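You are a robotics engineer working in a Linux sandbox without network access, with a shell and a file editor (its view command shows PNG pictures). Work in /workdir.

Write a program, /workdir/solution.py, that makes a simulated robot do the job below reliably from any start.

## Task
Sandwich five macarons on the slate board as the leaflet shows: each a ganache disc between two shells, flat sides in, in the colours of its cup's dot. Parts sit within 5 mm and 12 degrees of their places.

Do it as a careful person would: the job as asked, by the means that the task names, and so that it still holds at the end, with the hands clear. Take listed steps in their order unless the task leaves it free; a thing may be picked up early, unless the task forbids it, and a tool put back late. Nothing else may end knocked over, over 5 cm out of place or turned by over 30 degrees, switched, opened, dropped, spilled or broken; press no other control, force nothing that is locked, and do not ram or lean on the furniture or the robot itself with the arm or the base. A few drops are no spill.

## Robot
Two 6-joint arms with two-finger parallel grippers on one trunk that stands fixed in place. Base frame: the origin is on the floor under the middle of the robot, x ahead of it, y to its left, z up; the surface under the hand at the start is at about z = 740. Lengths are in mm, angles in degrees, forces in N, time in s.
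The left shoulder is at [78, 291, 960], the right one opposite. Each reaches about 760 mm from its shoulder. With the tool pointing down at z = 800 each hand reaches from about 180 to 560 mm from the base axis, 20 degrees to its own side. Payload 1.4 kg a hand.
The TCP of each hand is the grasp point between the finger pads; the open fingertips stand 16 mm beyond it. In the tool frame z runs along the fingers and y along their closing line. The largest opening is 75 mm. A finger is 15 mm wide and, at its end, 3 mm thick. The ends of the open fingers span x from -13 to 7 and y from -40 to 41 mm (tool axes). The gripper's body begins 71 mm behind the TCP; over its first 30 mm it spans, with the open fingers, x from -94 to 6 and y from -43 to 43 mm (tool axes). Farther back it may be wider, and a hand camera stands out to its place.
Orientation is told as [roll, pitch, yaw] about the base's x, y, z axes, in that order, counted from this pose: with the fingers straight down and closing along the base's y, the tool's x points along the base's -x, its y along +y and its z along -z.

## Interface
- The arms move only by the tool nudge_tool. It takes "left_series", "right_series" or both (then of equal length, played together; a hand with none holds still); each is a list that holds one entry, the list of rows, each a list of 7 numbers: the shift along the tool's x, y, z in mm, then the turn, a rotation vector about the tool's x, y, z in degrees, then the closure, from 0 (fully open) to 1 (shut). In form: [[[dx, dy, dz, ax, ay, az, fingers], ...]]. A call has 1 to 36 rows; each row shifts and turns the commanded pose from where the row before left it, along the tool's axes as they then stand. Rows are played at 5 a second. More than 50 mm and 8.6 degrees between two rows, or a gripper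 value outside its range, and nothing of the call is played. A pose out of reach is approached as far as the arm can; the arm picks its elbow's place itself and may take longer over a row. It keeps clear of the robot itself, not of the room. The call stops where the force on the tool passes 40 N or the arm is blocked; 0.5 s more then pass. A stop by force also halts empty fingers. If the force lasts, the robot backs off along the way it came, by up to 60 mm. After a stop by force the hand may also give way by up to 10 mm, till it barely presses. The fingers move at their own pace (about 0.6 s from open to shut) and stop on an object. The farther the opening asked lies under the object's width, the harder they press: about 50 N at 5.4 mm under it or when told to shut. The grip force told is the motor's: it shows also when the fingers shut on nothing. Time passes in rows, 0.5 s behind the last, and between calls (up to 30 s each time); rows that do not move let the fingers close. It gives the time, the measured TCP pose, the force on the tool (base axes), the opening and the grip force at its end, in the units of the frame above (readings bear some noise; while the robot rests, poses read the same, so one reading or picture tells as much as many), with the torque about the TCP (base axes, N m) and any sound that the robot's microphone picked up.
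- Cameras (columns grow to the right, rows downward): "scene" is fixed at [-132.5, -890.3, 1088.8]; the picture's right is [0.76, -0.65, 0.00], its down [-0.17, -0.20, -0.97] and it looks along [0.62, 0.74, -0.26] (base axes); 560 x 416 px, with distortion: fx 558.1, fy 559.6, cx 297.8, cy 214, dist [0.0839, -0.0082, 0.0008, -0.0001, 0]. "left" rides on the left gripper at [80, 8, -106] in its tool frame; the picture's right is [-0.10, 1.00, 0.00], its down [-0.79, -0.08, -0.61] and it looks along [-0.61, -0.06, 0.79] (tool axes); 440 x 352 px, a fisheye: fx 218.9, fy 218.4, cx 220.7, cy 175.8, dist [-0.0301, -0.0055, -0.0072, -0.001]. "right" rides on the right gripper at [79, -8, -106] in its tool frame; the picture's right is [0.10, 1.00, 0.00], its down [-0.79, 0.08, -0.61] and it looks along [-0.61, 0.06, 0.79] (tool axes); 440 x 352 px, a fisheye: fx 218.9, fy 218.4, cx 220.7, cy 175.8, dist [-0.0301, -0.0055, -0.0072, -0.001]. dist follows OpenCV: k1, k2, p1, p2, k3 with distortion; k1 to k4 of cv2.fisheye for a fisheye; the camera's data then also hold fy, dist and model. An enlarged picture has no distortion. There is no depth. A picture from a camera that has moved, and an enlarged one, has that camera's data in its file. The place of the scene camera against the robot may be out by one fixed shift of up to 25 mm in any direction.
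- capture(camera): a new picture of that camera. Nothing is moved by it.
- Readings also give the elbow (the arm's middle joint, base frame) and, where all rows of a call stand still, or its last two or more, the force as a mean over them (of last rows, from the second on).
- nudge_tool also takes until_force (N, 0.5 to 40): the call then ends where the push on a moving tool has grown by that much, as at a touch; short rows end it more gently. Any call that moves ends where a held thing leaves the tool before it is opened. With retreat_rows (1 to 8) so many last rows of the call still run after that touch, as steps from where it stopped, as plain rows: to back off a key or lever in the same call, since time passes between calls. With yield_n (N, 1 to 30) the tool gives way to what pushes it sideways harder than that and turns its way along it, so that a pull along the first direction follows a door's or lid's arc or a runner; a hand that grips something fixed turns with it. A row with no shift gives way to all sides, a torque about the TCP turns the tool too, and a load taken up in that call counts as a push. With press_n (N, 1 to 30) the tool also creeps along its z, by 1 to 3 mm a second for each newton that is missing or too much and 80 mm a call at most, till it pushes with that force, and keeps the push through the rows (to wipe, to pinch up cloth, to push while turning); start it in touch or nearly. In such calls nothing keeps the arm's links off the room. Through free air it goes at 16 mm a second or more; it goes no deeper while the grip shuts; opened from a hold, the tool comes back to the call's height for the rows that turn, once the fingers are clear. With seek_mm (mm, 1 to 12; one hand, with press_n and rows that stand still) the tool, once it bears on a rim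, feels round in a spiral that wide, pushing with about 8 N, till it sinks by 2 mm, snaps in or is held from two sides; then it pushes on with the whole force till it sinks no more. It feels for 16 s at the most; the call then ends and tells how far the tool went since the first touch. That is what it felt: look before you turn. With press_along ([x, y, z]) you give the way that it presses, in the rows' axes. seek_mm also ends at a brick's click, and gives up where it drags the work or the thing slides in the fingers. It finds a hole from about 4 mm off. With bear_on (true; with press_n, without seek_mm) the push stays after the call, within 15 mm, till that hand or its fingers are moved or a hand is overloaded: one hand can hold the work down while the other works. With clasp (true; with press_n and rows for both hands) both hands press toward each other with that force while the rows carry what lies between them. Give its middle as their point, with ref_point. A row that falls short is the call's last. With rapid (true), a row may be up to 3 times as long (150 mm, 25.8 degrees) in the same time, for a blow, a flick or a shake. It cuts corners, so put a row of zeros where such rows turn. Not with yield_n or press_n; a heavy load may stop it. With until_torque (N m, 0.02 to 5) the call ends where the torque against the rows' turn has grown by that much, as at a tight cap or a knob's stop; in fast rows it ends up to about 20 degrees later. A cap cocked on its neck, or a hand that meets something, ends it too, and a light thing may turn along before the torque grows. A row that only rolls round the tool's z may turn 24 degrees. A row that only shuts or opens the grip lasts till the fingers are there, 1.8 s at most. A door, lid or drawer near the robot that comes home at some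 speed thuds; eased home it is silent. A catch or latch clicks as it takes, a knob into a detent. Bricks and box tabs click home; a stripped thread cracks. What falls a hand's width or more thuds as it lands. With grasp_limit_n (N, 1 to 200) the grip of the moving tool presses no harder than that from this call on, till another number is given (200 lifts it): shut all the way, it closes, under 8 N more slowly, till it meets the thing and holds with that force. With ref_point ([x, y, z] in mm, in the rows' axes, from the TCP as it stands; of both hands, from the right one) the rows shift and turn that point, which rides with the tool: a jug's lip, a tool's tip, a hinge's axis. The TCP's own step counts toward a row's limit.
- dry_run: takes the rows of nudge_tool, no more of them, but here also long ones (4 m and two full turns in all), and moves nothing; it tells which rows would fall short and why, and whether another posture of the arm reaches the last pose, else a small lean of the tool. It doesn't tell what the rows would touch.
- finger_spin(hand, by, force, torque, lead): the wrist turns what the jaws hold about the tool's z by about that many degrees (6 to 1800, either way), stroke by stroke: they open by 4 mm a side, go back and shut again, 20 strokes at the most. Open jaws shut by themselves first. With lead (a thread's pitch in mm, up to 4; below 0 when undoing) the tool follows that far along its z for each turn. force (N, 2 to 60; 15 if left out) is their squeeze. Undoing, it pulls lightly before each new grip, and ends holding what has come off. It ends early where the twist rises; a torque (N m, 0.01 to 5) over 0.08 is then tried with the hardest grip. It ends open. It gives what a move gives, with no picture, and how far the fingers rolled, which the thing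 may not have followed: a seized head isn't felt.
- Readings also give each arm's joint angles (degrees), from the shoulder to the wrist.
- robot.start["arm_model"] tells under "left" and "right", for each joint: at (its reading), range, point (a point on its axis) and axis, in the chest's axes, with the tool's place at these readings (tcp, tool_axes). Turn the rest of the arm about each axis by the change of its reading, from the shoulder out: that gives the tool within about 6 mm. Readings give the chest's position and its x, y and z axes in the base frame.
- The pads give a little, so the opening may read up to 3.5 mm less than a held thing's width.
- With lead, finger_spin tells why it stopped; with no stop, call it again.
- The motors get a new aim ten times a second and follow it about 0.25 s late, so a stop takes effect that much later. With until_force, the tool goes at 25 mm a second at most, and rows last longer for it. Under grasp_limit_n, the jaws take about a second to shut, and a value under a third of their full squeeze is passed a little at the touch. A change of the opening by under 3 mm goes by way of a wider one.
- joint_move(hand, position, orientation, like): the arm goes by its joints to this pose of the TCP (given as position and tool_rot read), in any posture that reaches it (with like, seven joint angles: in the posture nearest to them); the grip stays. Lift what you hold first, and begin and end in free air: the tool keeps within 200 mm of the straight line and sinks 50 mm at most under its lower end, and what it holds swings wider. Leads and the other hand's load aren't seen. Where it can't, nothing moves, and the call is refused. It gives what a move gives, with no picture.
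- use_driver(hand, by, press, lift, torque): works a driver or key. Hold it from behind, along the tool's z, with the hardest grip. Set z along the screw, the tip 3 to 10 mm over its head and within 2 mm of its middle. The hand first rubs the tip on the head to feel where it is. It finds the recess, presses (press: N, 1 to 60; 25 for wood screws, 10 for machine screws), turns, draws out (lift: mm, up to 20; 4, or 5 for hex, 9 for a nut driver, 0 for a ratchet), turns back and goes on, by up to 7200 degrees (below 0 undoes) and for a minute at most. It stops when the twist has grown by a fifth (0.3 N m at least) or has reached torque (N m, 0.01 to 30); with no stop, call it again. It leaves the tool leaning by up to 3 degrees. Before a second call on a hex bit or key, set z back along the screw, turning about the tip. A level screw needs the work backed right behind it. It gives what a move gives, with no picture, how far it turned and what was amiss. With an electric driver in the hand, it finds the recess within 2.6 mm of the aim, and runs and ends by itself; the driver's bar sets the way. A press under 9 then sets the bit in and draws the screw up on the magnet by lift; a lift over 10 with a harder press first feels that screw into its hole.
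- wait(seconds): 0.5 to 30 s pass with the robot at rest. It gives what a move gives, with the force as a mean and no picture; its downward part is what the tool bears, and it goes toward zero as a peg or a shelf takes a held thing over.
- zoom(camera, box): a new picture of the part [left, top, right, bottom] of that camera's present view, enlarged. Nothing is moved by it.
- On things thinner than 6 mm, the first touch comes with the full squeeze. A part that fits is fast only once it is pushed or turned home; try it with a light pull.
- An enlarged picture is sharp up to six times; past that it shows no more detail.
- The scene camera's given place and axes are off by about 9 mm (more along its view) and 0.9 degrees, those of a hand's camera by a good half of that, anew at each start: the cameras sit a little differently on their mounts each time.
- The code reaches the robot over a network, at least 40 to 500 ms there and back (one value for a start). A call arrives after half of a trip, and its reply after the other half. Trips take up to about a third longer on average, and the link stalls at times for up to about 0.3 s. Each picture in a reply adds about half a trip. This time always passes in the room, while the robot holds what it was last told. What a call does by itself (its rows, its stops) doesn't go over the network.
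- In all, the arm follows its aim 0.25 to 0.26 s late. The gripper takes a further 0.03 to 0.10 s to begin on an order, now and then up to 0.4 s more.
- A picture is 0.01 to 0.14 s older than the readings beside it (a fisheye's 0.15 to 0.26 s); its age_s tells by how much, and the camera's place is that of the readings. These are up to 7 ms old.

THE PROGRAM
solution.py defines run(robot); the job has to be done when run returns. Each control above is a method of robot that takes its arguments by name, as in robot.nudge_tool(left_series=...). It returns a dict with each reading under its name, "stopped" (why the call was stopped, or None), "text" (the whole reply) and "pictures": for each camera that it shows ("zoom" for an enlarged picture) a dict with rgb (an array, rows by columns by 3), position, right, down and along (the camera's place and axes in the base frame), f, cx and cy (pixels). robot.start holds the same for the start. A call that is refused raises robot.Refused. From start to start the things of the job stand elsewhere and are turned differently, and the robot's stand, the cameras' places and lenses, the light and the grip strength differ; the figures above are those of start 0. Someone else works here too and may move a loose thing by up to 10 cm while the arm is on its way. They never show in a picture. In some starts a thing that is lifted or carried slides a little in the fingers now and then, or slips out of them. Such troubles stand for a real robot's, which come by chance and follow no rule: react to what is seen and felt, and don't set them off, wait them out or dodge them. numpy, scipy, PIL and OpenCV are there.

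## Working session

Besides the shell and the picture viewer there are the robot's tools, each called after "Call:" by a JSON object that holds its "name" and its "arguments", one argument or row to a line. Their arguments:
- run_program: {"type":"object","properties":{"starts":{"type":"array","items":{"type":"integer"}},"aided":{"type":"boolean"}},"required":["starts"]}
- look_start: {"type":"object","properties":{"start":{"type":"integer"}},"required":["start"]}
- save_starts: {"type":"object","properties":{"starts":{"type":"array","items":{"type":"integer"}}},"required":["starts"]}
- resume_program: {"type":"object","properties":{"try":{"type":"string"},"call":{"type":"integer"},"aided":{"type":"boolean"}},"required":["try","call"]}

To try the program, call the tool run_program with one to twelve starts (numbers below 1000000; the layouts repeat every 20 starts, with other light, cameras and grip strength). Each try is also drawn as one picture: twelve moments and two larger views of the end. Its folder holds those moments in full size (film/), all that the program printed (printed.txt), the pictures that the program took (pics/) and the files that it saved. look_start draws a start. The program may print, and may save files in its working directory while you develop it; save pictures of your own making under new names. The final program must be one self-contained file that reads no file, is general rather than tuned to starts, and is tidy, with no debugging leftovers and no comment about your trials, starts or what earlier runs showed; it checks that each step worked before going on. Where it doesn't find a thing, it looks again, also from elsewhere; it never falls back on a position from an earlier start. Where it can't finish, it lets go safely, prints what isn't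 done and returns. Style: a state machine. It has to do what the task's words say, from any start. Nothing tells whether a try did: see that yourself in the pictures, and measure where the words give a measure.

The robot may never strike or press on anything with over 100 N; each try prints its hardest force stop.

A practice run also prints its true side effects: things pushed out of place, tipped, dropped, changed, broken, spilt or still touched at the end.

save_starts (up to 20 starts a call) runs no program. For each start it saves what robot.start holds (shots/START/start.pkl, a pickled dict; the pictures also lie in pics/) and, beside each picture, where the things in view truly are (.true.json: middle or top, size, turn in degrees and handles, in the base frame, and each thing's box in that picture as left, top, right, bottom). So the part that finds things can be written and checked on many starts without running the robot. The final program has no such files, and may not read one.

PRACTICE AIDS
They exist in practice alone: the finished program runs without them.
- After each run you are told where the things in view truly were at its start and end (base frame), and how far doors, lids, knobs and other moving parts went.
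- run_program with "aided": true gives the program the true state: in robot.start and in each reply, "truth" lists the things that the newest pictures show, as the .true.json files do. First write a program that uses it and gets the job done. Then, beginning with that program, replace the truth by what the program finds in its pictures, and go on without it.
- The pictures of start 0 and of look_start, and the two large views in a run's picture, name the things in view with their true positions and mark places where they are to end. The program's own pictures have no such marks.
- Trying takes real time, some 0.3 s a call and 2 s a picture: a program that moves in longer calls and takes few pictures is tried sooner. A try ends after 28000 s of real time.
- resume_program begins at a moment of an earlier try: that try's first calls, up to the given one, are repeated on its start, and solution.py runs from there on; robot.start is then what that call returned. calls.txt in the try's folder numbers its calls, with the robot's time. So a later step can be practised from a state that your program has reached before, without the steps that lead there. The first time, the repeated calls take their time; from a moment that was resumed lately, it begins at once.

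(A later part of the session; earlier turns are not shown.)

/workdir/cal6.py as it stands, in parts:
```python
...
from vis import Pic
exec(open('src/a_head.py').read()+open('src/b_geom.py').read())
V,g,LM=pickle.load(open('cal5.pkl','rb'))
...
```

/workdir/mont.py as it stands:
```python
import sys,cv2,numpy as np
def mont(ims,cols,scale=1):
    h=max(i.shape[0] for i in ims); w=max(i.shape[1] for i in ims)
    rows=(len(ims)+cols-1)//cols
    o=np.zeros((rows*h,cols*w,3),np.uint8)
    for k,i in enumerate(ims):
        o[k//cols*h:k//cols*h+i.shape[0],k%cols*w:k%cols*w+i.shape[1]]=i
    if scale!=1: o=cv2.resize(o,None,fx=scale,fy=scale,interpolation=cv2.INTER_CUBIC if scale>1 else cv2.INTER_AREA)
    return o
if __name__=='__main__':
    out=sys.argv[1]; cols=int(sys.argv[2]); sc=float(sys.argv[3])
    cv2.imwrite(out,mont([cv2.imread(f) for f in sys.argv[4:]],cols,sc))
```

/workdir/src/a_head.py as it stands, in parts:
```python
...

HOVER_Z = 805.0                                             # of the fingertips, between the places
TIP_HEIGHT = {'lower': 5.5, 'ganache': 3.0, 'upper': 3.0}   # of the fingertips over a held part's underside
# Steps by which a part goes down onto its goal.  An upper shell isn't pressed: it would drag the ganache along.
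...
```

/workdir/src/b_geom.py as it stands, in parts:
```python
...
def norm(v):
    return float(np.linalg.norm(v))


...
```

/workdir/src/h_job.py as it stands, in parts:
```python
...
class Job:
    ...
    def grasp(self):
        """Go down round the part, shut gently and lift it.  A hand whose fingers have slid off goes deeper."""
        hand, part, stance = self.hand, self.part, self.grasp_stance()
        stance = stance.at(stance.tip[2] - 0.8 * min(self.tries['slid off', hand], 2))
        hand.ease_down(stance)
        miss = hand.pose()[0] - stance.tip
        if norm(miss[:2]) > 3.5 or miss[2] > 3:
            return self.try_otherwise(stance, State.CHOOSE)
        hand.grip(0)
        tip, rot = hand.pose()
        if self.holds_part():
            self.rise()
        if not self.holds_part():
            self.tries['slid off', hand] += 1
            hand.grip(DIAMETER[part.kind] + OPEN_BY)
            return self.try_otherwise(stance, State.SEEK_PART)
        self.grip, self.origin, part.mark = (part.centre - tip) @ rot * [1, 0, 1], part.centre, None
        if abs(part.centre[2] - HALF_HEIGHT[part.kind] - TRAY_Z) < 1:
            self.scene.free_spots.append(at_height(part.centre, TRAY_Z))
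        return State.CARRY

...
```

Call:
{"name": "run_program", "arguments": {
  "starts": [201,125],
  "aided": true
}}

```text
start 201: the program ran to its end; ended at 1175 s after 776 calls; force stops 0; side effects: none; picture: runs/026_start201/film.png
truly, at the start (base frame, mm): slate board middle [413.0, -183.0, 749.0], turned -91.0 degrees; green shell middle [479.0, 107.0, 749.0], turned 86.0 degrees; chocolate ganache disc middle [409.0, -584.0, 748.0], turned 179.0 degrees; green shell middle [484.0, 174.0, 749.0], turned -94.0 degrees; yellow shell middle [279.0, 121.0, 749.0], turned 86.0 degrees; mango ganache disc middle [362.0, -506.0, 748.0], turned -97.0 degrees; yellow shell middle [283.0, 189.0, 749.0], turned -94.0 degrees; purple shell middle [412.0, 111.0, 749.0], turned 86.0 degrees; vanilla ganache disc middle [353.0, -571.0, 748.0], turned -97.0 degrees; purple shell middle [417.0, 179.0, 749.0], turned -94.0 degrees; brown shell middle [546.0, 102.0, 749.0], turned 86.0 degrees; caramel ganache disc middle [494.0, -523.0, 748.0], turned -97.0 degrees; brown shell middle [551.0, 170.0, 749.0], turned -94.0 degrees; blue shell middle [345.0, 116.0, 749.0], turned 86.0 degrees; raspberry ganache disc middle [428.0, -514.0, 748.0], turned -97.0 degrees; blue shell middle [350.0, 184.0, 749.0], turned -94.0 degrees
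truly, at the end (base frame, mm): slate board middle [413.0, -183.0, 749.0], turned -91.0 degrees; green shell middle [481.0, 108.0, 749.0], turned 86.0 degrees; chocolate ganache disc middle [409.0, -584.0, 748.0], turned 179.0 degrees; green shell middle [513.0, 160.0, 749.0], turned -92.0 degrees; yellow shell middle [281.0, 121.0, 749.0], turned 86.0 degrees; mango ganache disc middle [362.0, -506.0, 748.0], turned -97.0 degrees; yellow shell middle [300.0, 191.0, 749.0], turned -99.0 degrees; purple shell middle [415.0, 112.0, 749.0], turned 86.0 degrees; vanilla ganache disc middle [353.0, -571.0, 748.0], turned -97.0 degrees; purple shell middle [421.0, 185.0, 749.0], turned -90.0 degrees; brown shell middle [548.0, 103.0, 749.0], turned 86.0 degrees; caramel ganache disc middle [494.0, -523.0, 748.0], turned -97.0 degrees; brown shell middle [564.0, 175.0, 749.0], turned -90.0 degrees; blue shell middle [348.0, 117.0, 749.0], turned 86.0 degrees; raspberry ganache disc middle [428.0, -514.0, 748.0], turned -97.0 degrees; blue shell middle [368.0, 185.0, 749.0], turned -94.0 degrees
Not done: the green lower shell is not in its place; the work broke off.
Not done: the yellow lower shell is not in its place; the work broke off.
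Not done: the purple lower shell is not in its place; the work broke off.
Not done: the brown lower shell is not in its place; the work broke off.
Not done: the blue lower shell is not in its place; the work broke off.
Not done: the chocolate ganache is not in its place; the work broke off.
Not done: the mango ganache is not in its place; the work broke off.
Not done: the vanilla ganache is not in its place; the work broke off.
Not done: the caramel ganache is not in its place; the work broke off.
Not done: the raspberry ganache is not in its place; the work broke off.
Not done: the green upper shell is not in its place; the work broke off.
Not done: the yellow upper shell is not in its place; the work broke off.
Not done: the purple upper shell is not in its place; the work broke off.
Not done: the brown upper shell is not in its place; the work broke off.
Not done: the blue upper shell is not in its place; the work broke off.

start 125: the program ran to its end; ended at 1310 s after 766 calls; force stops 0; side effects: none; picture: runs/026_start125/film.png
truly, at the start (base frame, mm): slate board middle [342.0, -207.0, 749.0], turned -91.0 degrees; green shell middle [483.0, 93.0, 749.0], turned 89.0 degrees; chocolate ganache disc middle [357.0, -599.0, 748.0], turned -84.0 degrees; green shell middle [484.0, 161.0, 749.0], turned -91.0 degrees; yellow shell middle [282.0, 98.0, 749.0], turned 89.0 degrees; mango ganache disc middle [283.0, -541.0, 748.0], turned -84.0 degrees; yellow shell middle [284.0, 166.0, 749.0], turned -91.0 degrees; purple shell middle [416.0, 95.0, 749.0], turned 89.0 degrees; vanilla ganache disc middle [290.0, -606.0, 748.0], turned -84.0 degrees; purple shell middle [417.0, 163.0, 749.0], turned -91.0 degrees; brown shell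 middle [550.0, 92.0, 749.0], turned 89.0 degrees; caramel ganache disc middle [432.0, -507.0, 748.0], turned -20.0 degrees; brown shell middle [551.0, 160.0, 749.0], turned -91.0 degrees; blue shell middle [349.0, 96.0, 749.0], turned 89.0 degrees; raspberry ganache disc middle [350.0, -533.0, 748.0], turned -84.0 degrees; blue shell middle [350.0, 164.0, 749.0], turned -91.0 degrees
truly, at the end (base frame, mm): slate board middle [342.0, -207.0, 749.0], turned -91.0 degrees; green shell middle [486.0, 94.0, 749.0], turned 88.0 degrees; chocolate ganache disc middle [357.0, -599.0, 748.0], turned -84.0 degrees; green shell middle [491.0, 176.0, 749.0], turned -92.0 degrees; yellow shell middle [285.0, 99.0, 749.0], turned 89.0 degrees; mango ganache disc middle [283.0, -541.0, 748.0], turned -84.0 degrees; yellow shell middle [296.0, 168.0, 749.0], turned -91.0 degrees; purple shell middle [419.0, 96.0, 749.0], turned 88.0 degrees; vanilla ganache disc middle [290.0, -606.0, 748.0], turned -84.0 degrees; purple shell middle [407.0, 153.0, 749.0], turned -98.0 degrees; brown shell middle [553.0, 92.0, 749.0], turned 88.0 degrees; caramel ganache disc middle [432.0, -507.0, 748.0], turned -20.0 degrees; brown shell middle [555.0, 161.0, 749.0], turned -91.0 degrees; blue shell middle [352.0, 97.0, 749.0], turned 88.0 degrees; raspberry ganache disc middle [350.0, -533.0, 748.0], turned -84.0 degrees; blue shell middle [358.0, 166.0, 749.0], turned -92.0 degrees
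Not done: the green lower shell is not in its place; the work broke off.
Not done: the yellow lower shell is not in its place; the work broke off.
Not done: the purple lower shell is not in its place; the work broke off.
Not done: the brown lower shell is not in its place; the work broke off.
Not done: the blue lower shell is not in its place; the work broke off.
Not done: the chocolate ganache is not in its place; the work broke off.
Not done: the mango ganache is not in its place; the work broke off.
Not done: the vanilla ganache is not in its place; the work broke off.
Not done: the caramel ganache is not in its place; the work broke off.
Not done: the raspberry ganache is not in its place; the work broke off.
Not done: the green upper shell is not in its place; the work broke off.
Not done: the yellow upper shell is not in its place; the work broke off.
Not done: the purple upper shell is not in its place; the work broke off.
Not done: the brown upper shell is not in its place; the work broke off.
Not done: the blue upper shell is not in its place; the work broke off.
```

```bash
cd /workdir && for f in runs/026*/log.txt; do echo $f; grep TRIAL $f | sort -k3,3n -k2,2n -s | cut -c9-150; tail -1 $f; done
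```

```text
runs/026_start125/log.txt
-1.0 15.0 ok [39.1, 39.0, 39.0] miss [-1.2 -0.7  1.5] F 5.0 grip [-4.7 -0.  -3.5] [-4.2  0.  -3.8] tilt 1
-1.0 15.0 ok [39.8, 39.8, 39.8] miss [-1.4  0.7  1.4] F 8.8 grip [-3.9 -0.  -3.1] [-5.1  0.  -2.7] tilt 0
-1.0 15.0 ok [38.8, 38.8, 38.8] miss [ 0.  -0.   1.2] F 4.5 grip [-4.9 -0.  -3.7] [-4.   0.1 -3.9] tilt 0
-1.0 15.0 ok [39.4, 38.9, 38.9] miss [-1.7  0.9  1.8] F 8.3 grip [-5.8 -0.  -3.1] [-5.5  0.1 -2.9] tilt 1
-1.0 15.0 ok [38.8, 38.8, 38.8] miss [-0.7  0.   1.3] F 7.8 grip [-4.7  0.  -3.8] [-4.3  0.1 -3.4] tilt 0
-1.0 15.0 ok [39.0, 38.9, 38.9] miss [-0.8  1.5  1.6] F 5.6 grip [-5.2 -0.  -3.2] [-5.5  0.1 -2.6] tilt 0
-1.0 15.0 ok [39.8, 39.8, 39.8] miss [-0.   0.1  0.5] F 0.9 grip [-4.5  0.  -4.5] [-5.1  0.1 -3. ] tilt 0
-1.0 15.0 ok [39.2, 38.8, 38.8] miss [-0.3  0.8  1.4] F 11.5 grip [-4.9 -0.  -3.4] [-5.1  0.1 -2.3] tilt 0
1.0 15.0 ok [38.8, 38.8, 38.8] miss [-0.3  0.4  0.6] F 0.7 grip [-5.1 -0.  -2.8] [-5.3 -0.  -3.4] tilt 0
1.0 15.0 ok [40.1, 40.1, 40.1] miss [0.7 0.6 0.4] F -0.8 grip [-4.1 -0.  -2.5] [-4.2  0.1 -2.3] tilt 0
1.0 15.0 ok [38.9, 38.9, 38.9] miss [-0.4  1.  -0.4] F 1.0 grip [-5.8 -0.  -3.5] [-5.1 -0.1 -4. ] tilt 0
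1.0 15.0 ok [38.8, 38.8, 38.8] miss [ 0.5 -0.1 -0.3] F 2.1 grip [-2.6 -0.  -3.1] [-2.6  0.1 -2.7] tilt 1
1.0 15.0 ok [38.8, 38.8, 38.8] miss [ 0.1  0.4 -0.6] F 1.0 grip [-4.1 -0.  -3.5] [-4.6  0.1 -3.2] tilt 1
1.0 15.0 ok [39.0, 39.0, 39.0] miss [ 0.4 -1.   0.1] F -0.6 grip [-1.7 -0.  -3.3] [-2.5  0.2 -2.8] tilt 1
1.0 15.0 ok [38.9, 38.9, 38.9] miss [-0.4 -0.2 -0.8] F -0.2 grip [-4.5  0.  -3.3] [-5.3  0.2 -2.3] tilt 0
1.0 15.0 ok [39.1, 39.1, 39.1] miss [-0.   0.5  0.2] F 0.3 grip [-4.3 -0.  -2.6] [-4.8  0.1 -1.8] tilt 0
3.0 15.0 ok [38.8, 38.9, 38.9] miss [-0.7  1.2  0.6] F -0.2 grip [-5.1 -0.  -0.1] [-5.3  0.2 -0.6] tilt 0
3.0 15.0 ok [39.1, 39.0, 39.0] miss [-0.4  0.6  0.4] F 0.2 grip [-3.8 -0.  -1.3] [-3.2  0.1 -1.8] tilt 0
3.0 15.0 ok [38.6, 38.6, 38.6] miss [-0.4  0.4  0.4] F 0.8 grip [-2.3  0.  -0.8] [-2.7  0.2 -1. ] tilt 0
3.0 15.0 ok [39.0, 39.0, 39.0] miss [ 0.5 -0.2  0.1] F -0.4 grip [-3.8 -0.  -1.4] [-4.1 -0.  -1.7] tilt 0
3.0 15.0 ok [38.6, 38.6, 38.6] miss [ 0.5 -0.6 -0.2] F -0.5 grip [-3.9  0.  -1.3] [-3.9 -0.1 -1.5] tilt 0
3.0 15.0 ok [38.5, 38.5, 38.5] miss [0.2 0.3 0.4] F 0.3 grip [-4.4 -0.  -0.6] [-5.5  0.   0.2] tilt 0
3.0 15.0 ok [38.8, 38.8, 38.8] miss [0.4 0.8 0.2] F 0.1 grip [-2.4 -0.  -1.4] [-2.1 -0.  -1.3] tilt 0
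4.5 15.0 ok [39.5, 39.5, 39.5] miss [0.1 0.5 0.6] F 0.5 grip [-4.9 -0.   0.3] [-5.4  0.   0.2] tilt 0
4.5 15.0 ok [39.1, 39.1, 39.1] miss [1.  0.5 0.1] F -0.4 grip [-2.8 -0.  -0.8] [-4.1  0.1 -1.7] tilt 0
4.5 15.0 ok [38.8, 38.8, 38.8] miss [-0.1  0.8  0.7] F 1.1 grip [-4.7 -0.   0.8] [-8.6  0.3  1.4] tilt 1
4.5 15.0 ok [38.8, 38.8, 38.8] miss [ 0.3  0.3 -0.2] F 0.7 grip [-2.7 -0.  -0.4] [-2.6 -0.  -0.3] tilt 0
4.5 15.0 ok [38.4, 38.4, 38.4] miss [ 0.  -0.2  0.6] F -2.5 grip [-2.9  0.   0.9] [-3.1 -0.1  0.9] tilt 0
4.5 15.0 ok [38.5, 38.6, 38.6] miss [ 0.3  0.5 -0.2] F 0.6 grip [-2.2 -0.  -0.2] [-2.4  0.1  0.3] tilt 0
4.5 15.0 ok [38.8, 38.8, 38.8] miss [ 0.9 -0.1  0.7] F 0.6 grip [-1.3 -0.   0.9] [-1.8 -0.1  1.9] tilt 1
4.5 15.0 ok [38.4, 38.4, 38.4] miss [ 0.4 -0.1  0.1] F -1.4 grip [-2.5  0.   0.9] [-3.7 -0.   1.4] tilt 0
-1.0 30.0 ok [39.8, 39.8, 39.8] miss [-0.3  0.2  1.9] F 11.0 grip [-1.3  0.  -3.8] [-1.6  0.  -2.5] tilt 1
-1.0 30.0 ok [38.8, 38.8, 38.8] miss [-1.1  1.1  1.8] F 4.7 grip [-2.8 -0.  -3.5] [-3.5 -0.2 -2.2] tilt 1
-1.0 30.0 ok [38.6, 38.6, 38.6] miss [-0.5  0.   1.3] F 6.1 grip [-2.2 -0.  -3.9] [-2.4 -0.3 -2.4] tilt 2
-1.0 30.0 ok [39.7, 39.7, 39.7] miss [-0.3  1.   2.2] F 4.4 grip [-4.1 -0.  -1.8] [-3.5 -0.3 -3.3] tilt 0
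1.0 30.0 ok [39.8, 39.8, 39.7] miss [-0.5  0.1  0.5] F 5.7 grip [-2.8  0.  -2.4] [-4.1  0.2 -1.2] tilt 0
1.0 30.0 ok [39.8, 39.8, 39.8] miss [-0.4  1.  -0.2] F 4.6 grip [-3.9 -0.  -2.6] [-4.7 -0.1 -0.9] tilt 1
1.0 30.0 ok [39.8, 39.8, 39.8] miss [ 0.4 -1.1  0.6] F 3.5 grip [-2.1 -0.  -2.7] [-2.5 -0.  -2.1] tilt 1
1.0 30.0 ok [38.9, 38.9, 38.9] miss [-1.1  0.5  0.2] F 0.6 grip [-3.3  0.  -2.4] [-3.9 -0.4 -2.7] tilt 0
3.0 30.0 ok [38.9, 38.9, 38.9] miss [ 0.   0.2 -0.3] F -0.2 grip [-5.  -0.  -1.3] [-5.8 -0.4 -1.1] tilt 0
3.0 30.0 SLIP [38.5, 38.5, 27.8] miss [ 3.8 -0.6  2.1] F -0.3 grip [ 0.1 -0.  -1. ] [ 0.1 -0.  -1. ] tilt 0
3.0 30.0 ok [39.5, 39.5, 39.5] miss [-1.7  0.4 -0.3] F 0.1 grip [-3.1  0.  -0.5] [-4.6 -0.3 -0.5] tilt 0
3.0 30.0 ok [39.7, 39.7, 39.7] miss [ 0.9 -0.5  0.5] F 0.0 grip [-3.2  0.  -0.8] [-2.5 -0.2 -0.9] tilt 1
4.5 30.0 SLIP [38.5, 27.8] miss [-0.4  0.1 -0.2] F -0.9 grip [-1.5 -0.   0.2] [-1.5 -0.   0.2] tilt 0
4.5 30.0 ok [39.6, 39.6, 39.6] miss [ 0.2 -0.7 -0.6] F -0.8 grip [-3.5 -0.  -0.1] [-3.4 -0.  -0.6] tilt 0
4.5 30.0 ok [38.4, 38.4, 38.4] miss [-0.3  0.1 -0. ] F -0.1 grip [-1.8  0.   0.7] [-2.1 -0.3  0.8] tilt 0
4.5 30.0 SLIP [38.5, 38.5, 27.1] miss [ 0.7 -0.5  0.2] F -0.7 grip [-0.7  0.  -0.4] [-0.7  0.  -0.4] tilt 0
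real 1505.1994841098785 cpu 73.36944424299999 ended Wed Dec 23 07:13:55 2026
runs/026_start201/log.txt
-1.0 15.0 ok [38.9, 38.9, 38.9] miss [0.  0.8 2. ] F 4.2 grip [-4.1 -0.  -3.1] [-3.3 -0.3 -3.7] tilt 0
-1.0 15.0 ok [38.9, 38.9, 38.5] miss [-0.5  0.9  1.6] F 5.0 grip [-5.  -0.  -3.3] [-1.6  0.1 -0.7] tilt 1
-1.0 15.0 ok [38.9, 38.9, 38.9] miss [-0.8  0.6  1.1] F 6.5 grip [-4.7 -0.  -4.3] [-3.5 -0.3 -3.9] tilt 0
-1.0 15.0 ok [40.0, 40.0, 40.0] miss [-0.6  0.4  3. ] F 6.3 grip [-4.7 -0.  -1.8] [-4.3 -0.1 -2.4] tilt 0
-1.0 15.0 ok [38.9, 38.9, 38.9] miss [-0.4  0.3  1.9] F 6.1 grip [-4.6 -0.  -3.2] [-3.7 -0.2 -3.4] tilt 0
-1.0 15.0 ok [38.9, 38.9, 38.9] miss [-0.8 -0.7  1.5] F 11.2 grip [-4.4 -0.  -3.6] [-3.2 -0.2 -3.5] tilt 0
-1.0 15.0 ok [40.0, 40.0, 40.0] miss [-1.7  1.3  1.9] F 8.5 grip [-6.1 -0.  -3. ] [-5.7 -0.1 -2.9] tilt 1
-1.0 15.0 ok [40.0, 40.0, 40.0] miss [-0.5 -0.1  1. ] F 3.2 grip [-4.5  0.  -4.1] [-3.9 -0.2 -3.5] tilt 0
1.0 15.0 ok [39.2, 39.2, 39.2] miss [-1.4 -0.1  0.6] F 6.0 grip [-4.2 -0.  -2.6] [-4.9 -0.2 -2.9] tilt 1
1.0 15.0 ok [39.2, 39.2, 39.2] miss [ 0.1 -0.4  0.7] F -1.2 grip [-1.7 -0.  -2.7] [-1.6 -0.2 -3.8] tilt 0
1.0 15.0 ok [38.5, 38.5, 38.5] miss [-0.5 -0.3  0.2] F 1.5 grip [-4.6  0.  -2.7] [-4.  -0.3 -3.3] tilt 0
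1.0 15.0 ok [39.6, 39.6, 39.6] miss [ 1.1 -0.1  0.3] F 0.7 grip [-3.5 -0.  -2.6] [-4.1 -0.2 -3.6] tilt 0
1.0 15.0 ok [38.9, 38.9, 38.9] miss [ 0.2 -0.   0.4] F 1.8 grip [-2.8 -0.  -3. ] [-2.8 -0.2 -3. ] tilt 1
1.0 15.0 ok [38.5, 38.5, 38.5] miss [-0.2 -0.2  0.6] F 0.8 grip [-4.8  0.  -2.3] [-4.5 -0.3 -3.2] tilt 0
1.0 15.0 ok [40.0, 40.0, 40.0] miss [-1.  -0.5 -0. ] F 7.3 grip [-5.1  0.  -2.9] [-4.  -0.2 -2.9] tilt 0
3.0 15.0 ok [38.9, 38.9, 38.9] miss [-0.   0.2 -0.1] F 0.0 grip [-4.2 -0.  -1.5] [-4.  -0.3 -2.2] tilt 1
3.0 15.0 ok [39.2, 39.2, 39.2] miss [-0.5  0.5 -0.7] F -0.4 grip [-3.8 -0.  -1.4] [-4.  -0.2 -1.3] tilt 0
3.0 15.0 ok [38.5, 38.5, 38.5] miss [ 0.2 -0.6 -0.1] F -0.8 grip [-0.3  0.  -1.7] [ 0.2 -0.3 -1.5] tilt 1
3.0 15.0 ok [38.9, 38.9, 38.9] miss [ 2.3  0.  -0.1] F 0.9 grip [-2.5 -0.  -2.2] [-3.3 -0.1 -2.4] tilt 2
3.0 15.0 ok [40.0, 40.0, 40.0] miss [ 0.1 -0.3  0.4] F 0.2 grip [-4.3 -0.  -1.5] [-4.7 -0.1 -1.6] tilt 0
3.0 15.0 ok [39.2, 39.2, 39.2] miss [-0.9  0.4 -1. ] F -0.8 grip [-5.7  0.  -1.5] [-5.2 -0.2 -2.7] tilt 1
3.0 15.0 ok [38.9, 38.9, 38.9] miss [-0.2  0.4 -0.5] F -0.9 grip [-4.  -0.  -2.1] [-4.  -0.4 -3.2] tilt 1
3.0 15.0 ok [38.5, 38.5, 38.5] miss [ 0.4 -0.4  0.2] F -0.4 grip [-5.2  0.  -0.6] [-4.5 -0.3 -1.6] tilt 0
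4.5 15.0 ok [38.9, 38.9, 38.9] miss [-1.3  0.3 -0.4] F 0.3 grip [-4.5 -0.   0.1] [-3.7 -0.2 -0.9] tilt 0
4.5 15.0 ok [38.5, 38.5, 38.5] miss [-0.1  0.4  0.3] F 0.8 grip [-3.7 -0.   0.7] [-2.8 -0.2  0.8] tilt 1
4.5 15.0 SLIP [38.5, 38.5, 28.4] miss [-0.7  0.5  0.1] F -1.2 grip [-2.7 -0.   0.7] [-2.7 -0.   0.7] tilt 0
4.5 15.0 ok [38.5, 38.5, 38.5] miss [ 0.7 -0.1  0.5] F 1.2 grip [-2.7  0.   0.4] [-2.6 -0.1  0.2] tilt 0
4.5 15.0 ok [38.9, 38.9, 38.5] miss [ 0.1  0.2 -0.9] F -0.5 grip [-4.9 -0.  -0.1] [-3.4 -0.1  0.3] tilt 1
4.5 15.0 ok [39.6, 39.6, 39.6] miss [-0.8 -0.3 -0.3] F -0.6 grip [-2.6  0.  -0.5] [-2.5 -0.2 -0.6] tilt 0
4.5 15.0 ok [38.5, 38.5, 38.5] miss [ 0.4 -0.2  0.3] F -0.6 grip [-2.9  0.   0.3] [-3.2 -0.2  0.1] tilt 0
4.5 15.0 ok [38.5, 38.5, 38.5] miss [-1.9  0.6 -1.4] F -0.6 grip [-4.9  0.  -0.1] [-5.6 -0.3 -1.8] tilt 0
-1.0 30.0 ok [38.9, 38.9, 38.9] miss [0.8 0.  2.3] F 4.2 grip [-0.7 -0.  -3.6] [-1.8 -0.3 -2.9] tilt 1
-1.0 30.0 ok [39.6, 39.6, 39.6] miss [ 1.4 -0.1  1.7] F 5.0 grip [-2.4 -0.  -3.7] [-2.2 -0.5 -2.7] tilt 0
-1.0 30.0 ok [38.5, 38.9, 38.5] miss [0.3 0.6 1.9] F 6.9 grip [-2.1 -0.  -3.1] [ 0.5 -0.3 -1.2] tilt 1
-1.0 30.0 ok [38.9, 38.9, 38.9] miss [-0.2 -0.1  3.1] F 5.4 grip [-3.   0.  -1.4] [-3.2 -0.5 -2.1] tilt 0
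1.0 30.0 ok [38.9, 38.9, 38.9] miss [ 0.9 -0.3  0.6] F 2.3 grip [-2.1 -0.  -2.9] [-2.6 -0.7 -1.9] tilt 1
1.0 30.0 ok [38.9, 38.9, 38.5] miss [-1.4  0.2  0.4] F 2.9 grip [-3.4  0.  -1.8] [-1.8 -0.2  0.6] tilt 0
1.0 30.0 ok [38.9, 38.9, 38.9] miss [0.2 0.8 0.6] F 1.0 grip [-1.4 -0.  -2.8] [-2.7 -0.5 -1.8] tilt 1
1.0 30.0 ok [40.0, 40.0, 40.0] miss [ 1.1 -1.1  0. ] F 0.3 grip [-2.8  0.  -3. ] [-2.8 -0.4 -1.8] tilt 0
3.0 30.0 ok [38.9, 38.9, 38.9] miss [-0.1 -0.  -0.7] F 0.0 grip [-3.4 -0.  -1.5] [-4.3 -0.5 -1.9] tilt 1
3.0 30.0 ok [38.9, 38.9, 38.9] miss [-0.2 -0.2  0.5] F 0.5 grip [-2.5  0.  -0.8] [-3.1 -0.5 -0.6] tilt 1
3.0 30.0 ok [38.9, 38.9, 38.9] miss [-0.7 -0.2  0.6] F 0.0 grip [-3.3  0.  -0.3] [-4.  -0.4  0.4] tilt 1
3.0 30.0 ok [38.5, 38.5, 38.5] miss [ 0.2  0.4 -0.5] F -0.8 grip [-1.6 -0.  -1.3] [-4.1 -0.1 -0.1] tilt 0
4.5 30.0 ok [38.5, 38.5, 38.5] miss [-0.1 -0.7  0.4] F -0.7 grip [-2.7  0.   0.8] [-3.5 -0.3  0.9] tilt 1
4.5 30.0 ok [38.9, 38.9, 38.9] miss [-0.5  0.7 -0. ] F 1.5 grip [-2.3 -0.   0.9] [-3.7 -0.6 -0.1] tilt 1
4.5 30.0 ok [38.5, 38.5, 38.5] miss [ 0.3 -0.2  0.5] F 1.3 grip [-0.6 -0.   0.3] [-2.1 -0.5  1. ] tilt 1
4.5 30.0 SLIP [38.9, 38.9, 28.4] miss [-0.3  0.6 -0.1] F -0.5 grip [-1.3 -0.   0.3] [-1.3 -0.   0.3] tilt 0
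real 1411.0608701705933 cpu 73.926718002 ended Wed Dec 23 07:12:21 2026
```

```bash
cd /workdir && python3 - <<'EOF'
import re
p='src/a_head.py'; s=open(p).read()
s=s.replace("TIP_HEIGHT = {'lower': 5.5, 'ganache': 3.0, 'upper': 3.0}   # of the fingertips over a held part's underside",
"# Of the fingertips over a held part's underside: below its widest line, and clear of the cup's rim.\nTIP_HEIGHT = {'lower': 5.5, 'ganache': 3.0, 'upper': 0.5}")
s=s.replace("HOVER_Z = 805.0                                             # of","HOVER_Z = 805.0                                             # of")
open(p,'w').write(s)
p='src/h_job.py'; s=open(p).read()
s=s.replace("if norm(miss[:2]) > 3.5 or miss[2] > 3:","if norm(miss[:2]) > 3.5 or miss[2] > 3.3:")
open(p,'w').write(s)
EOF
cat > t74.py <<'EOF'
# colour of the bright, pale pixels in the survey pictures of each camera
from lib import *
seen={}
for d in sorted(glob.glob('runs/0*')):
    run=os.path.basename(d); st=int(run.split('start')[1])
    if run<'014' or st in seen: continue
    o=[]
    for side in('right','left'):
        fs=[f for f in sorted(glob.glob(f'{d}/pics/0[0-4]*_{side}.png')) if '/000' not in f]
        if len(fs)<4: break
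        px=np.vstack([cv2.imread(f)[...,::-1].reshape(-1,3)[::7] for f in fs]).astype(float)
        clip=(px.max(1)>250).mean(); px=px[(px.max(1)<250)&(px.min(1)>0.6*px.max(1))]
        b=px[px.sum(1)>np.percentile(px.sum(1),90)]; w=np.median(b/b[:,1:2],0)
        k=px[(px.sum(1)>60)&(px.sum(1)<150)]; k=np.median(k/k[:,1:2],0)
        o+=[w[0],w[2],np.median(b),clip,k[0],k[2]]
    else: seen[st]=o
A=np.array(list(seen.values())); S=list(seen); print(len(A))
B=np.vstack([A[:,:6],A[:,6:]]); S=S+S
print(np.percentile(B,[0,2,10,50,90,98,100],axis=0))
for i in np.argsort(B[:,1]/B[:,0])[[0,1,2,3,4,5,-4,-3,-2,-1]]: print(S[i],i//len(A),B[i])
print(np.corrcoef(A[:,1]/A[:,0],A[:,7]/A[:,6])[0,1])
EOF
python3 t74.py; ls shots | wc -l
```

```text
76
[[  0.89   0.82 144.     0.     0.86   0.81]
 [  0.96   0.86 182.04   0.     0.94   0.82]
 [  0.98   0.9  191.     0.     0.97   0.88]
 [  1.02   0.94 215.     0.     1.02   0.92]
 [  1.06   0.97 232.9    0.06   1.08   0.97]
 [  1.1    1.01 236.98   0.16   1.14   1.  ]
 [  1.13   1.03 238.     0.31   1.17   1.04]]
203 1 [  1.13   0.86 205.     0.     1.17   0.82]
202 0 [  1.08   0.82 225.     0.17   1.13   0.81]
109 1 [  1.1    0.85 219.     0.1    1.12   0.82]
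203 0 [  1.11   0.86 211.     0.05   1.16   0.82]
206 1 [  1.07   0.85 224.     0.16   1.1    0.83]
27 0 [  1.08   0.89 221.     0.04   1.14   0.84]
49 1 [  0.96   0.99 236.     0.06   0.94   1.  ]
17 0 [  0.95   0.98 185.     0.     0.92   1.  ]
24 0 [  0.98   1.02 230.     0.04   0.97   1.04]
124 0 [  0.89   1.03 218.     0.     0.86   1.04]
0.4836050705983941
20
```

```bash
cd /workdir && cat dsl.py ds2.py | cut -c1-220; ls ds | tr '\n' ' '; nproc; grep -l dsl t*.py | tr '\n' ' '
```

```text
from lib import *
import lib
KIND=lambda t:'ganache' if 'ganache' in t['name'] else 'lower' if t['tilt']>90 else 'upper'
def views(run):
    O=pickle.load(open(f'/workdir/ds/{run}.pkl','rb')); first=next(o for o in O if o['parts'])
    for o in O:
        v=View.__new__(View); v.__dict__.update(o['v']); v.rgb=v.rgb.astype(np.float32); o['view']=v; o['run']=run
        if not o['parts']: o['parts'],o['board']=first['parts'],first['board']
        yield o
def mine(o):
    "true things in my frame, by the level motion that fits the nearby ones best"
    T=[(KIND(t),t['name'].split()[0],np.array(t['centre'])) for t in o['truth'] if t['size'][0]<50]
    P=[(c,p[2]) for k,n,c in T for p in o['parts'] if p[2] is not None and not p[3] and p[1]==n and gap(c,p[2])<40 and c[2]<752]
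    for t in o['truth']:
        if 'slate' in t['name']:
            B=Mark(at_height(t['centre'],0),t['yaw']); M=Mark(*o['board'])
            for off in CUP_OFFSETS:
                for k in('rim','dot'):
                    sp=board_spot(k,off); c=on_mark(B,sp-[0,TRUE_Y,0]); P.append((c,on_mark(M,sp))); T.append((k,k,c))
    v=o['view']; at=v.on_plane(v.middle,750) if v.fisheye is None else v.pos
    P=sorted(P,key=lambda p:gap(p[1],o['pose'][0]))[:7]
    m,f=overlay(P,4)
    return [] if m is None else [(k,n,on_mark(m,c)) for k,n,c in T]
TRUE_Y=-13.5
def crop(v,c,size=120,r=30):
    p=v.pixels(c); s=size/2/(r*v.pixels_per_mm(c))
    M=np.array([[-s,0,size/2+s*p[0]],[0,-s,size/2+s*p[1]]])
    return cv2.warpAffine(v.rgb[...,::-1].astype(np.uint8),M,(size,size),flags=cv2.INTER_CUBIC),lambda q:q@M[:,:2].T+M[:,2]
def label(im,t): cv2.putText(im,t,(2,10),0,.36,(255,255,255),2); cv2.putText(im,t,(2,10),0,.36,(0,0,0),1)
RUNS=['009_start0','009_start6','009_start8','009_start13']
# dataset from an aided run: survey replayed, then every picture with the truth mapped into my frame
from lib import *
import lib
class Replay:
    class Refused(Exception): pass
    def __init__(s,R): s.R=R; s.start=R[0][2]; s.n=0
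    def __getattr__(s,name):
        def call(**kw):
            s.n+=1; assert s.R[s.n][0]==name,(s.n,name,s.R[s.n][0]); return s.R[s.n][2]
        return call
def things_of(T,known):
    for t in T:
        if t['size'][0]<50:
            k='ganache' if 'ganache' in t['name'] else 'lower' if t['tilt']>90 else 'upper'
            c=np.array(t['centre'],float); c[2]+={759:.4,760:-.3,778:-.3,768:.3,769:-.3}.get(c[2],0)
            known[k,t['name'].split()[0]]=(c,min(t['tilt'],180-t['tilt']))
        elif 'slate' in t['name']: known['board']=Mark(at_height(t['centre'],0),t['yaw'])
    B=known['board']
    return [(*k,*v) for k,v in known.items() if k!='board']+[(s,s,on_mark(B,board_spot(s,o)+[0,13.5,0]),0) for s in('rim','dot') for o in CUP_OFFSETS]
for run in sys.argv[1:]:
    R=records(run); rob=Replay(R); job=Job(rob)
    while job.survey() is State.SURVEY: pass
    known={}
    for r in R[:rob.n+1]:
        if r[2].get('truth'):
            try: T=things_of(r[2]['truth'],known)
            except KeyError: pass
    P=[(c,p.centre) for k,n,c,_ in T for p in job.scene.known_parts() if p.name==n and gap(c,p.centre)<60]
    M=overlay(P,6)[0]; out=[]; st=None; n0=rob.n
    for l in open(f'runs/{run}/log.txt'):
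        if l.startswith('=='): st=l.split()
        if not l.startswith(' pic') or (n:=int(l.split()[1]))<=n0: continue
        h=getattr(job,l.split()[3]); h._note(next(R[i][2] for i in range(n,0,-1) if R[i][0]=='nudge_tool')); rob.n=n-1
        v=h.look(l.split()[2]=='zoom'); T=[(k,nm,on_mark(M,c),t) for k,nm,c,t in things_of(R[n][2]['truth'],known)]
        for reach in(7,4):
            v.block_out([(k,c) for k,_,c,_ in T if k in LAYERS]); res=[]
            for k,nm,c,t in T:
                if c[2]<751 or k not in LAYERS:
                    s=fit_outline(v,k,c,reach)
                    if is_sound(s,v,c,reach,.5): res.append((s.centre_at(v,c[2])[0]-c,v.pixels_per_mm(c)**2))
            if res: T=[(k,nm,c+np.average([r[0] for r in res],0,[r[1] for r in res])*[1,1,0],t) for k,nm,c,t in T]
        out.append(dict(n=n,run=run,state=st[1],target=tuple(st[2:4]),side=h.side,pose=h.pose(),T=T,refs=len(res),v=dict(v.__dict__,rgb=v.rgb.astype(np.uint8),sightings=[],cover=None)))
    pickle.dump(out,open(f'ds/{run}.pkl','wb')); print(run,len(out))
009_start0.pkl 009_start13.pkl 009_start6.pkl 009_start8.pkl 012_start0.pkl 012_start13.pkl 012_start15.pkl 012_start3.pkl 012_start6.pkl 012_start8.pkl 015_start1.pkl 015_start2.pkl 015_start20.pkl 015_start23.pkl 015_start26.pkl 015_start28.pkl 015_start33.pkl 015_start9.pkl 016_start10.pkl 016_start11.pkl 016_start14.pkl 016_start16.pkl 016_start18.pkl 016_start19.pkl 016_start4.pkl 016_start5.pkl 016_start7.pkl 018_start40.pkl 018_start43.pkl 018_start46.pkl 018_start48.pkl 018_start49.pkl 018_start51.pkl 018_start52.pkl 018_start53.pkl 018_start54.pkl 018_start55.pkl 018_start56.pkl 018_start8.pkl 020_start21.pkl 020_start22.pkl 020_start24.pkl 020_start25.pkl 020_start27.pkl 020_start29.pkl 022_start104.pkl sv_012_start0.pkl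 sv_012_start13.pkl sv_012_start15.pkl sv_012_start3.pkl sv_012_start6.pkl sv_012_start8.pkl sv_015_start1.pkl sv_015_start12.pkl sv_015_start14.pkl sv_015_start17.pkl sv_015_start2.pkl sv_015_start20.pkl sv_015_start23.pkl sv_015_start26.pkl sv_015_start28.pkl sv_015_start33.pkl sv_015_start35.pkl sv_015_start9.pkl sv_016_start10.pkl sv_016_start11.pkl sv_016_start14.pkl sv_016_start16.pkl sv_016_start18.pkl sv_016_start19.pkl sv_016_start20.pkl sv_016_start28.pkl sv_016_start33.pkl sv_016_start4.pkl sv_016_start5.pkl sv_016_start7.pkl sv_017_start0.pkl sv_017_start11.pkl sv_017_start13.pkl sv_017_start3.pkl sv_017_start6.pkl sv_017_start8.pkl 2
t17.py t18.py t24.py t25.py 
```

Call:
{"name": "save_starts", "arguments": {
  "starts": [100,101,102,103,104,105,106,107,108,109,110,111,200,202,204,205,206,207,208,210]
}}

```text
shots/100: start.pkl, pics/000_scene.true.json, pics/000_right.true.json, pics/000_left.true.json
shots/101: start.pkl, pics/000_scene.true.json, pics/000_right.true.json, pics/000_left.true.json
shots/102: start.pkl, pics/000_scene.true.json, pics/000_right.true.json, pics/000_left.true.json
shots/103: start.pkl, pics/000_scene.true.json, pics/000_right.true.json, pics/000_left.true.json
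shots/104: start.pkl, pics/000_scene.true.json, pics/000_right.true.json, pics/000_left.true.json
shots/105: start.pkl, pics/000_scene.true.json, pics/000_right.true.json, pics/000_left.true.json
shots/106: start.pkl, pics/000_scene.true.json, pics/000_right.true.json, pics/000_left.true.json
shots/107: start.pkl, pics/000_scene.true.json, pics/000_right.true.json, pics/000_left.true.json
shots/108: start.pkl, pics/000_scene.true.json, pics/000_right.true.json, pics/000_left.true.json
shots/109: start.pkl, pics/000_scene.true.json, pics/000_right.true.json, pics/000_left.true.json
shots/110: start.pkl, pics/000_scene.true.json, pics/000_right.true.json, pics/000_left.true.json
shots/111: start.pkl, pics/000_scene.true.json, pics/000_right.true.json, pics/000_left.true.json
shots/200: start.pkl, pics/000_scene.true.json, pics/000_right.true.json, pics/000_left.true.json
shots/202: start.pkl, pics/000_scene.true.json, pics/000_right.true.json, pics/000_left.true.json
shots/204: start.pkl, pics/000_scene.true.json, pics/000_right.true.json, pics/000_left.true.json
shots/205: start.pkl, pics/000_scene.true.json, pics/000_right.true.json, pics/000_left.true.json
shots/206: start.pkl, pics/000_scene.true.json, pics/000_right.true.json, pics/000_left.true.json
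shots/207: start.pkl, pics/000_scene.true.json, pics/000_right.true.json, pics/000_left.true.json
shots/208: start.pkl, pics/000_scene.true.json, pics/000_right.true.json, pics/000_left.true.json
shots/210: start.pkl, pics/000_scene.true.json, pics/000_right.true.json, pics/000_left.true.json
```

```bash
cd /workdir && cat > t75.py <<'EOF'
# cast estimators from the start picture against the bright survey pixels
from lib import *
seen={}
for d in sorted(glob.glob('runs/0*')):
    run=os.path.basename(d); st=int(run.split('start')[1])
    if run<'014' or st in seen: continue
    o=[]
    for side in('right','left'):
        fs=[f for f in sorted(glob.glob(f'{d}/pics/0[0-4]*_{side}.png')) if '/000' not in f]
        if len(fs)<4 or not os.path.exists(f'{d}/pics/000_{side}.png'): break
        px=np.vstack([cv2.imread(f)[...,::-1].reshape(-1,3)[::7] for f in fs]).astype(float)
        px=px[(px.max(1)<250)&(px.min(1)>0.6*px.max(1))]
        b=px[px.sum(1)>np.percentile(px.sum(1),90)]; w=np.median(b/b[:,1:2],0)
        im=cv2.imread(f'{d}/pics/000_{side}.png')[...,::-1].astype(float)
        g=im[270:300,140:300].reshape(-1,3); g=g[g.sum(1)<np.percentile(g.sum(1),90)].mean(0)
        p=im.reshape(-1,3); p=p[(p.max(1)<250)&(p.min(1)>0.6*p.max(1))&(p.sum(1)>60)]; a=np.median(p/p[:,1:2],0)
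        b=p[p.sum(1)>np.percentile(p.sum(1),90)]; b=np.median(b/b[:,1:2],0)
        o.append([w[0],w[2],g[0]/g[1],g[2]/g[1],a[0],a[2],b[0],b[2],g[1]])
    else: seen[st]=o
A=np.array(list(seen.values())).reshape(-1,9); print(len(A)); np.set_printoptions(precision=3)
print('raw',A[:,:2].mean(0),A[:,:2].std(0))
for k,n in((2,'gripper'),(4,'pale'),(6,'bright')):
    r=A[:,k:k+2]/A[:,:2]; print(n,A[:,k:k+2].mean(0),r.mean(0),r.std(0),r.min(0),r.max(0))
print(np.percentile(A[:,8],[0,50,100]))
EOF
python3 t75.py
```

```text
152
raw [1.018 0.937] [0.033 0.032]
gripper [1.025 0.939] [1.007 1.002] [0.013 0.022] [0.981 0.955] [1.042 1.046]
pale [1.015 0.939] [0.997 1.003] [0.005 0.011] [0.984 0.974] [1.012 1.06 ]
bright [1.017 0.937] [0.999 1.   ] [0.003 0.007] [0.991 0.956] [1.013 1.014]
[ 29.911  47.021 115.179]
```

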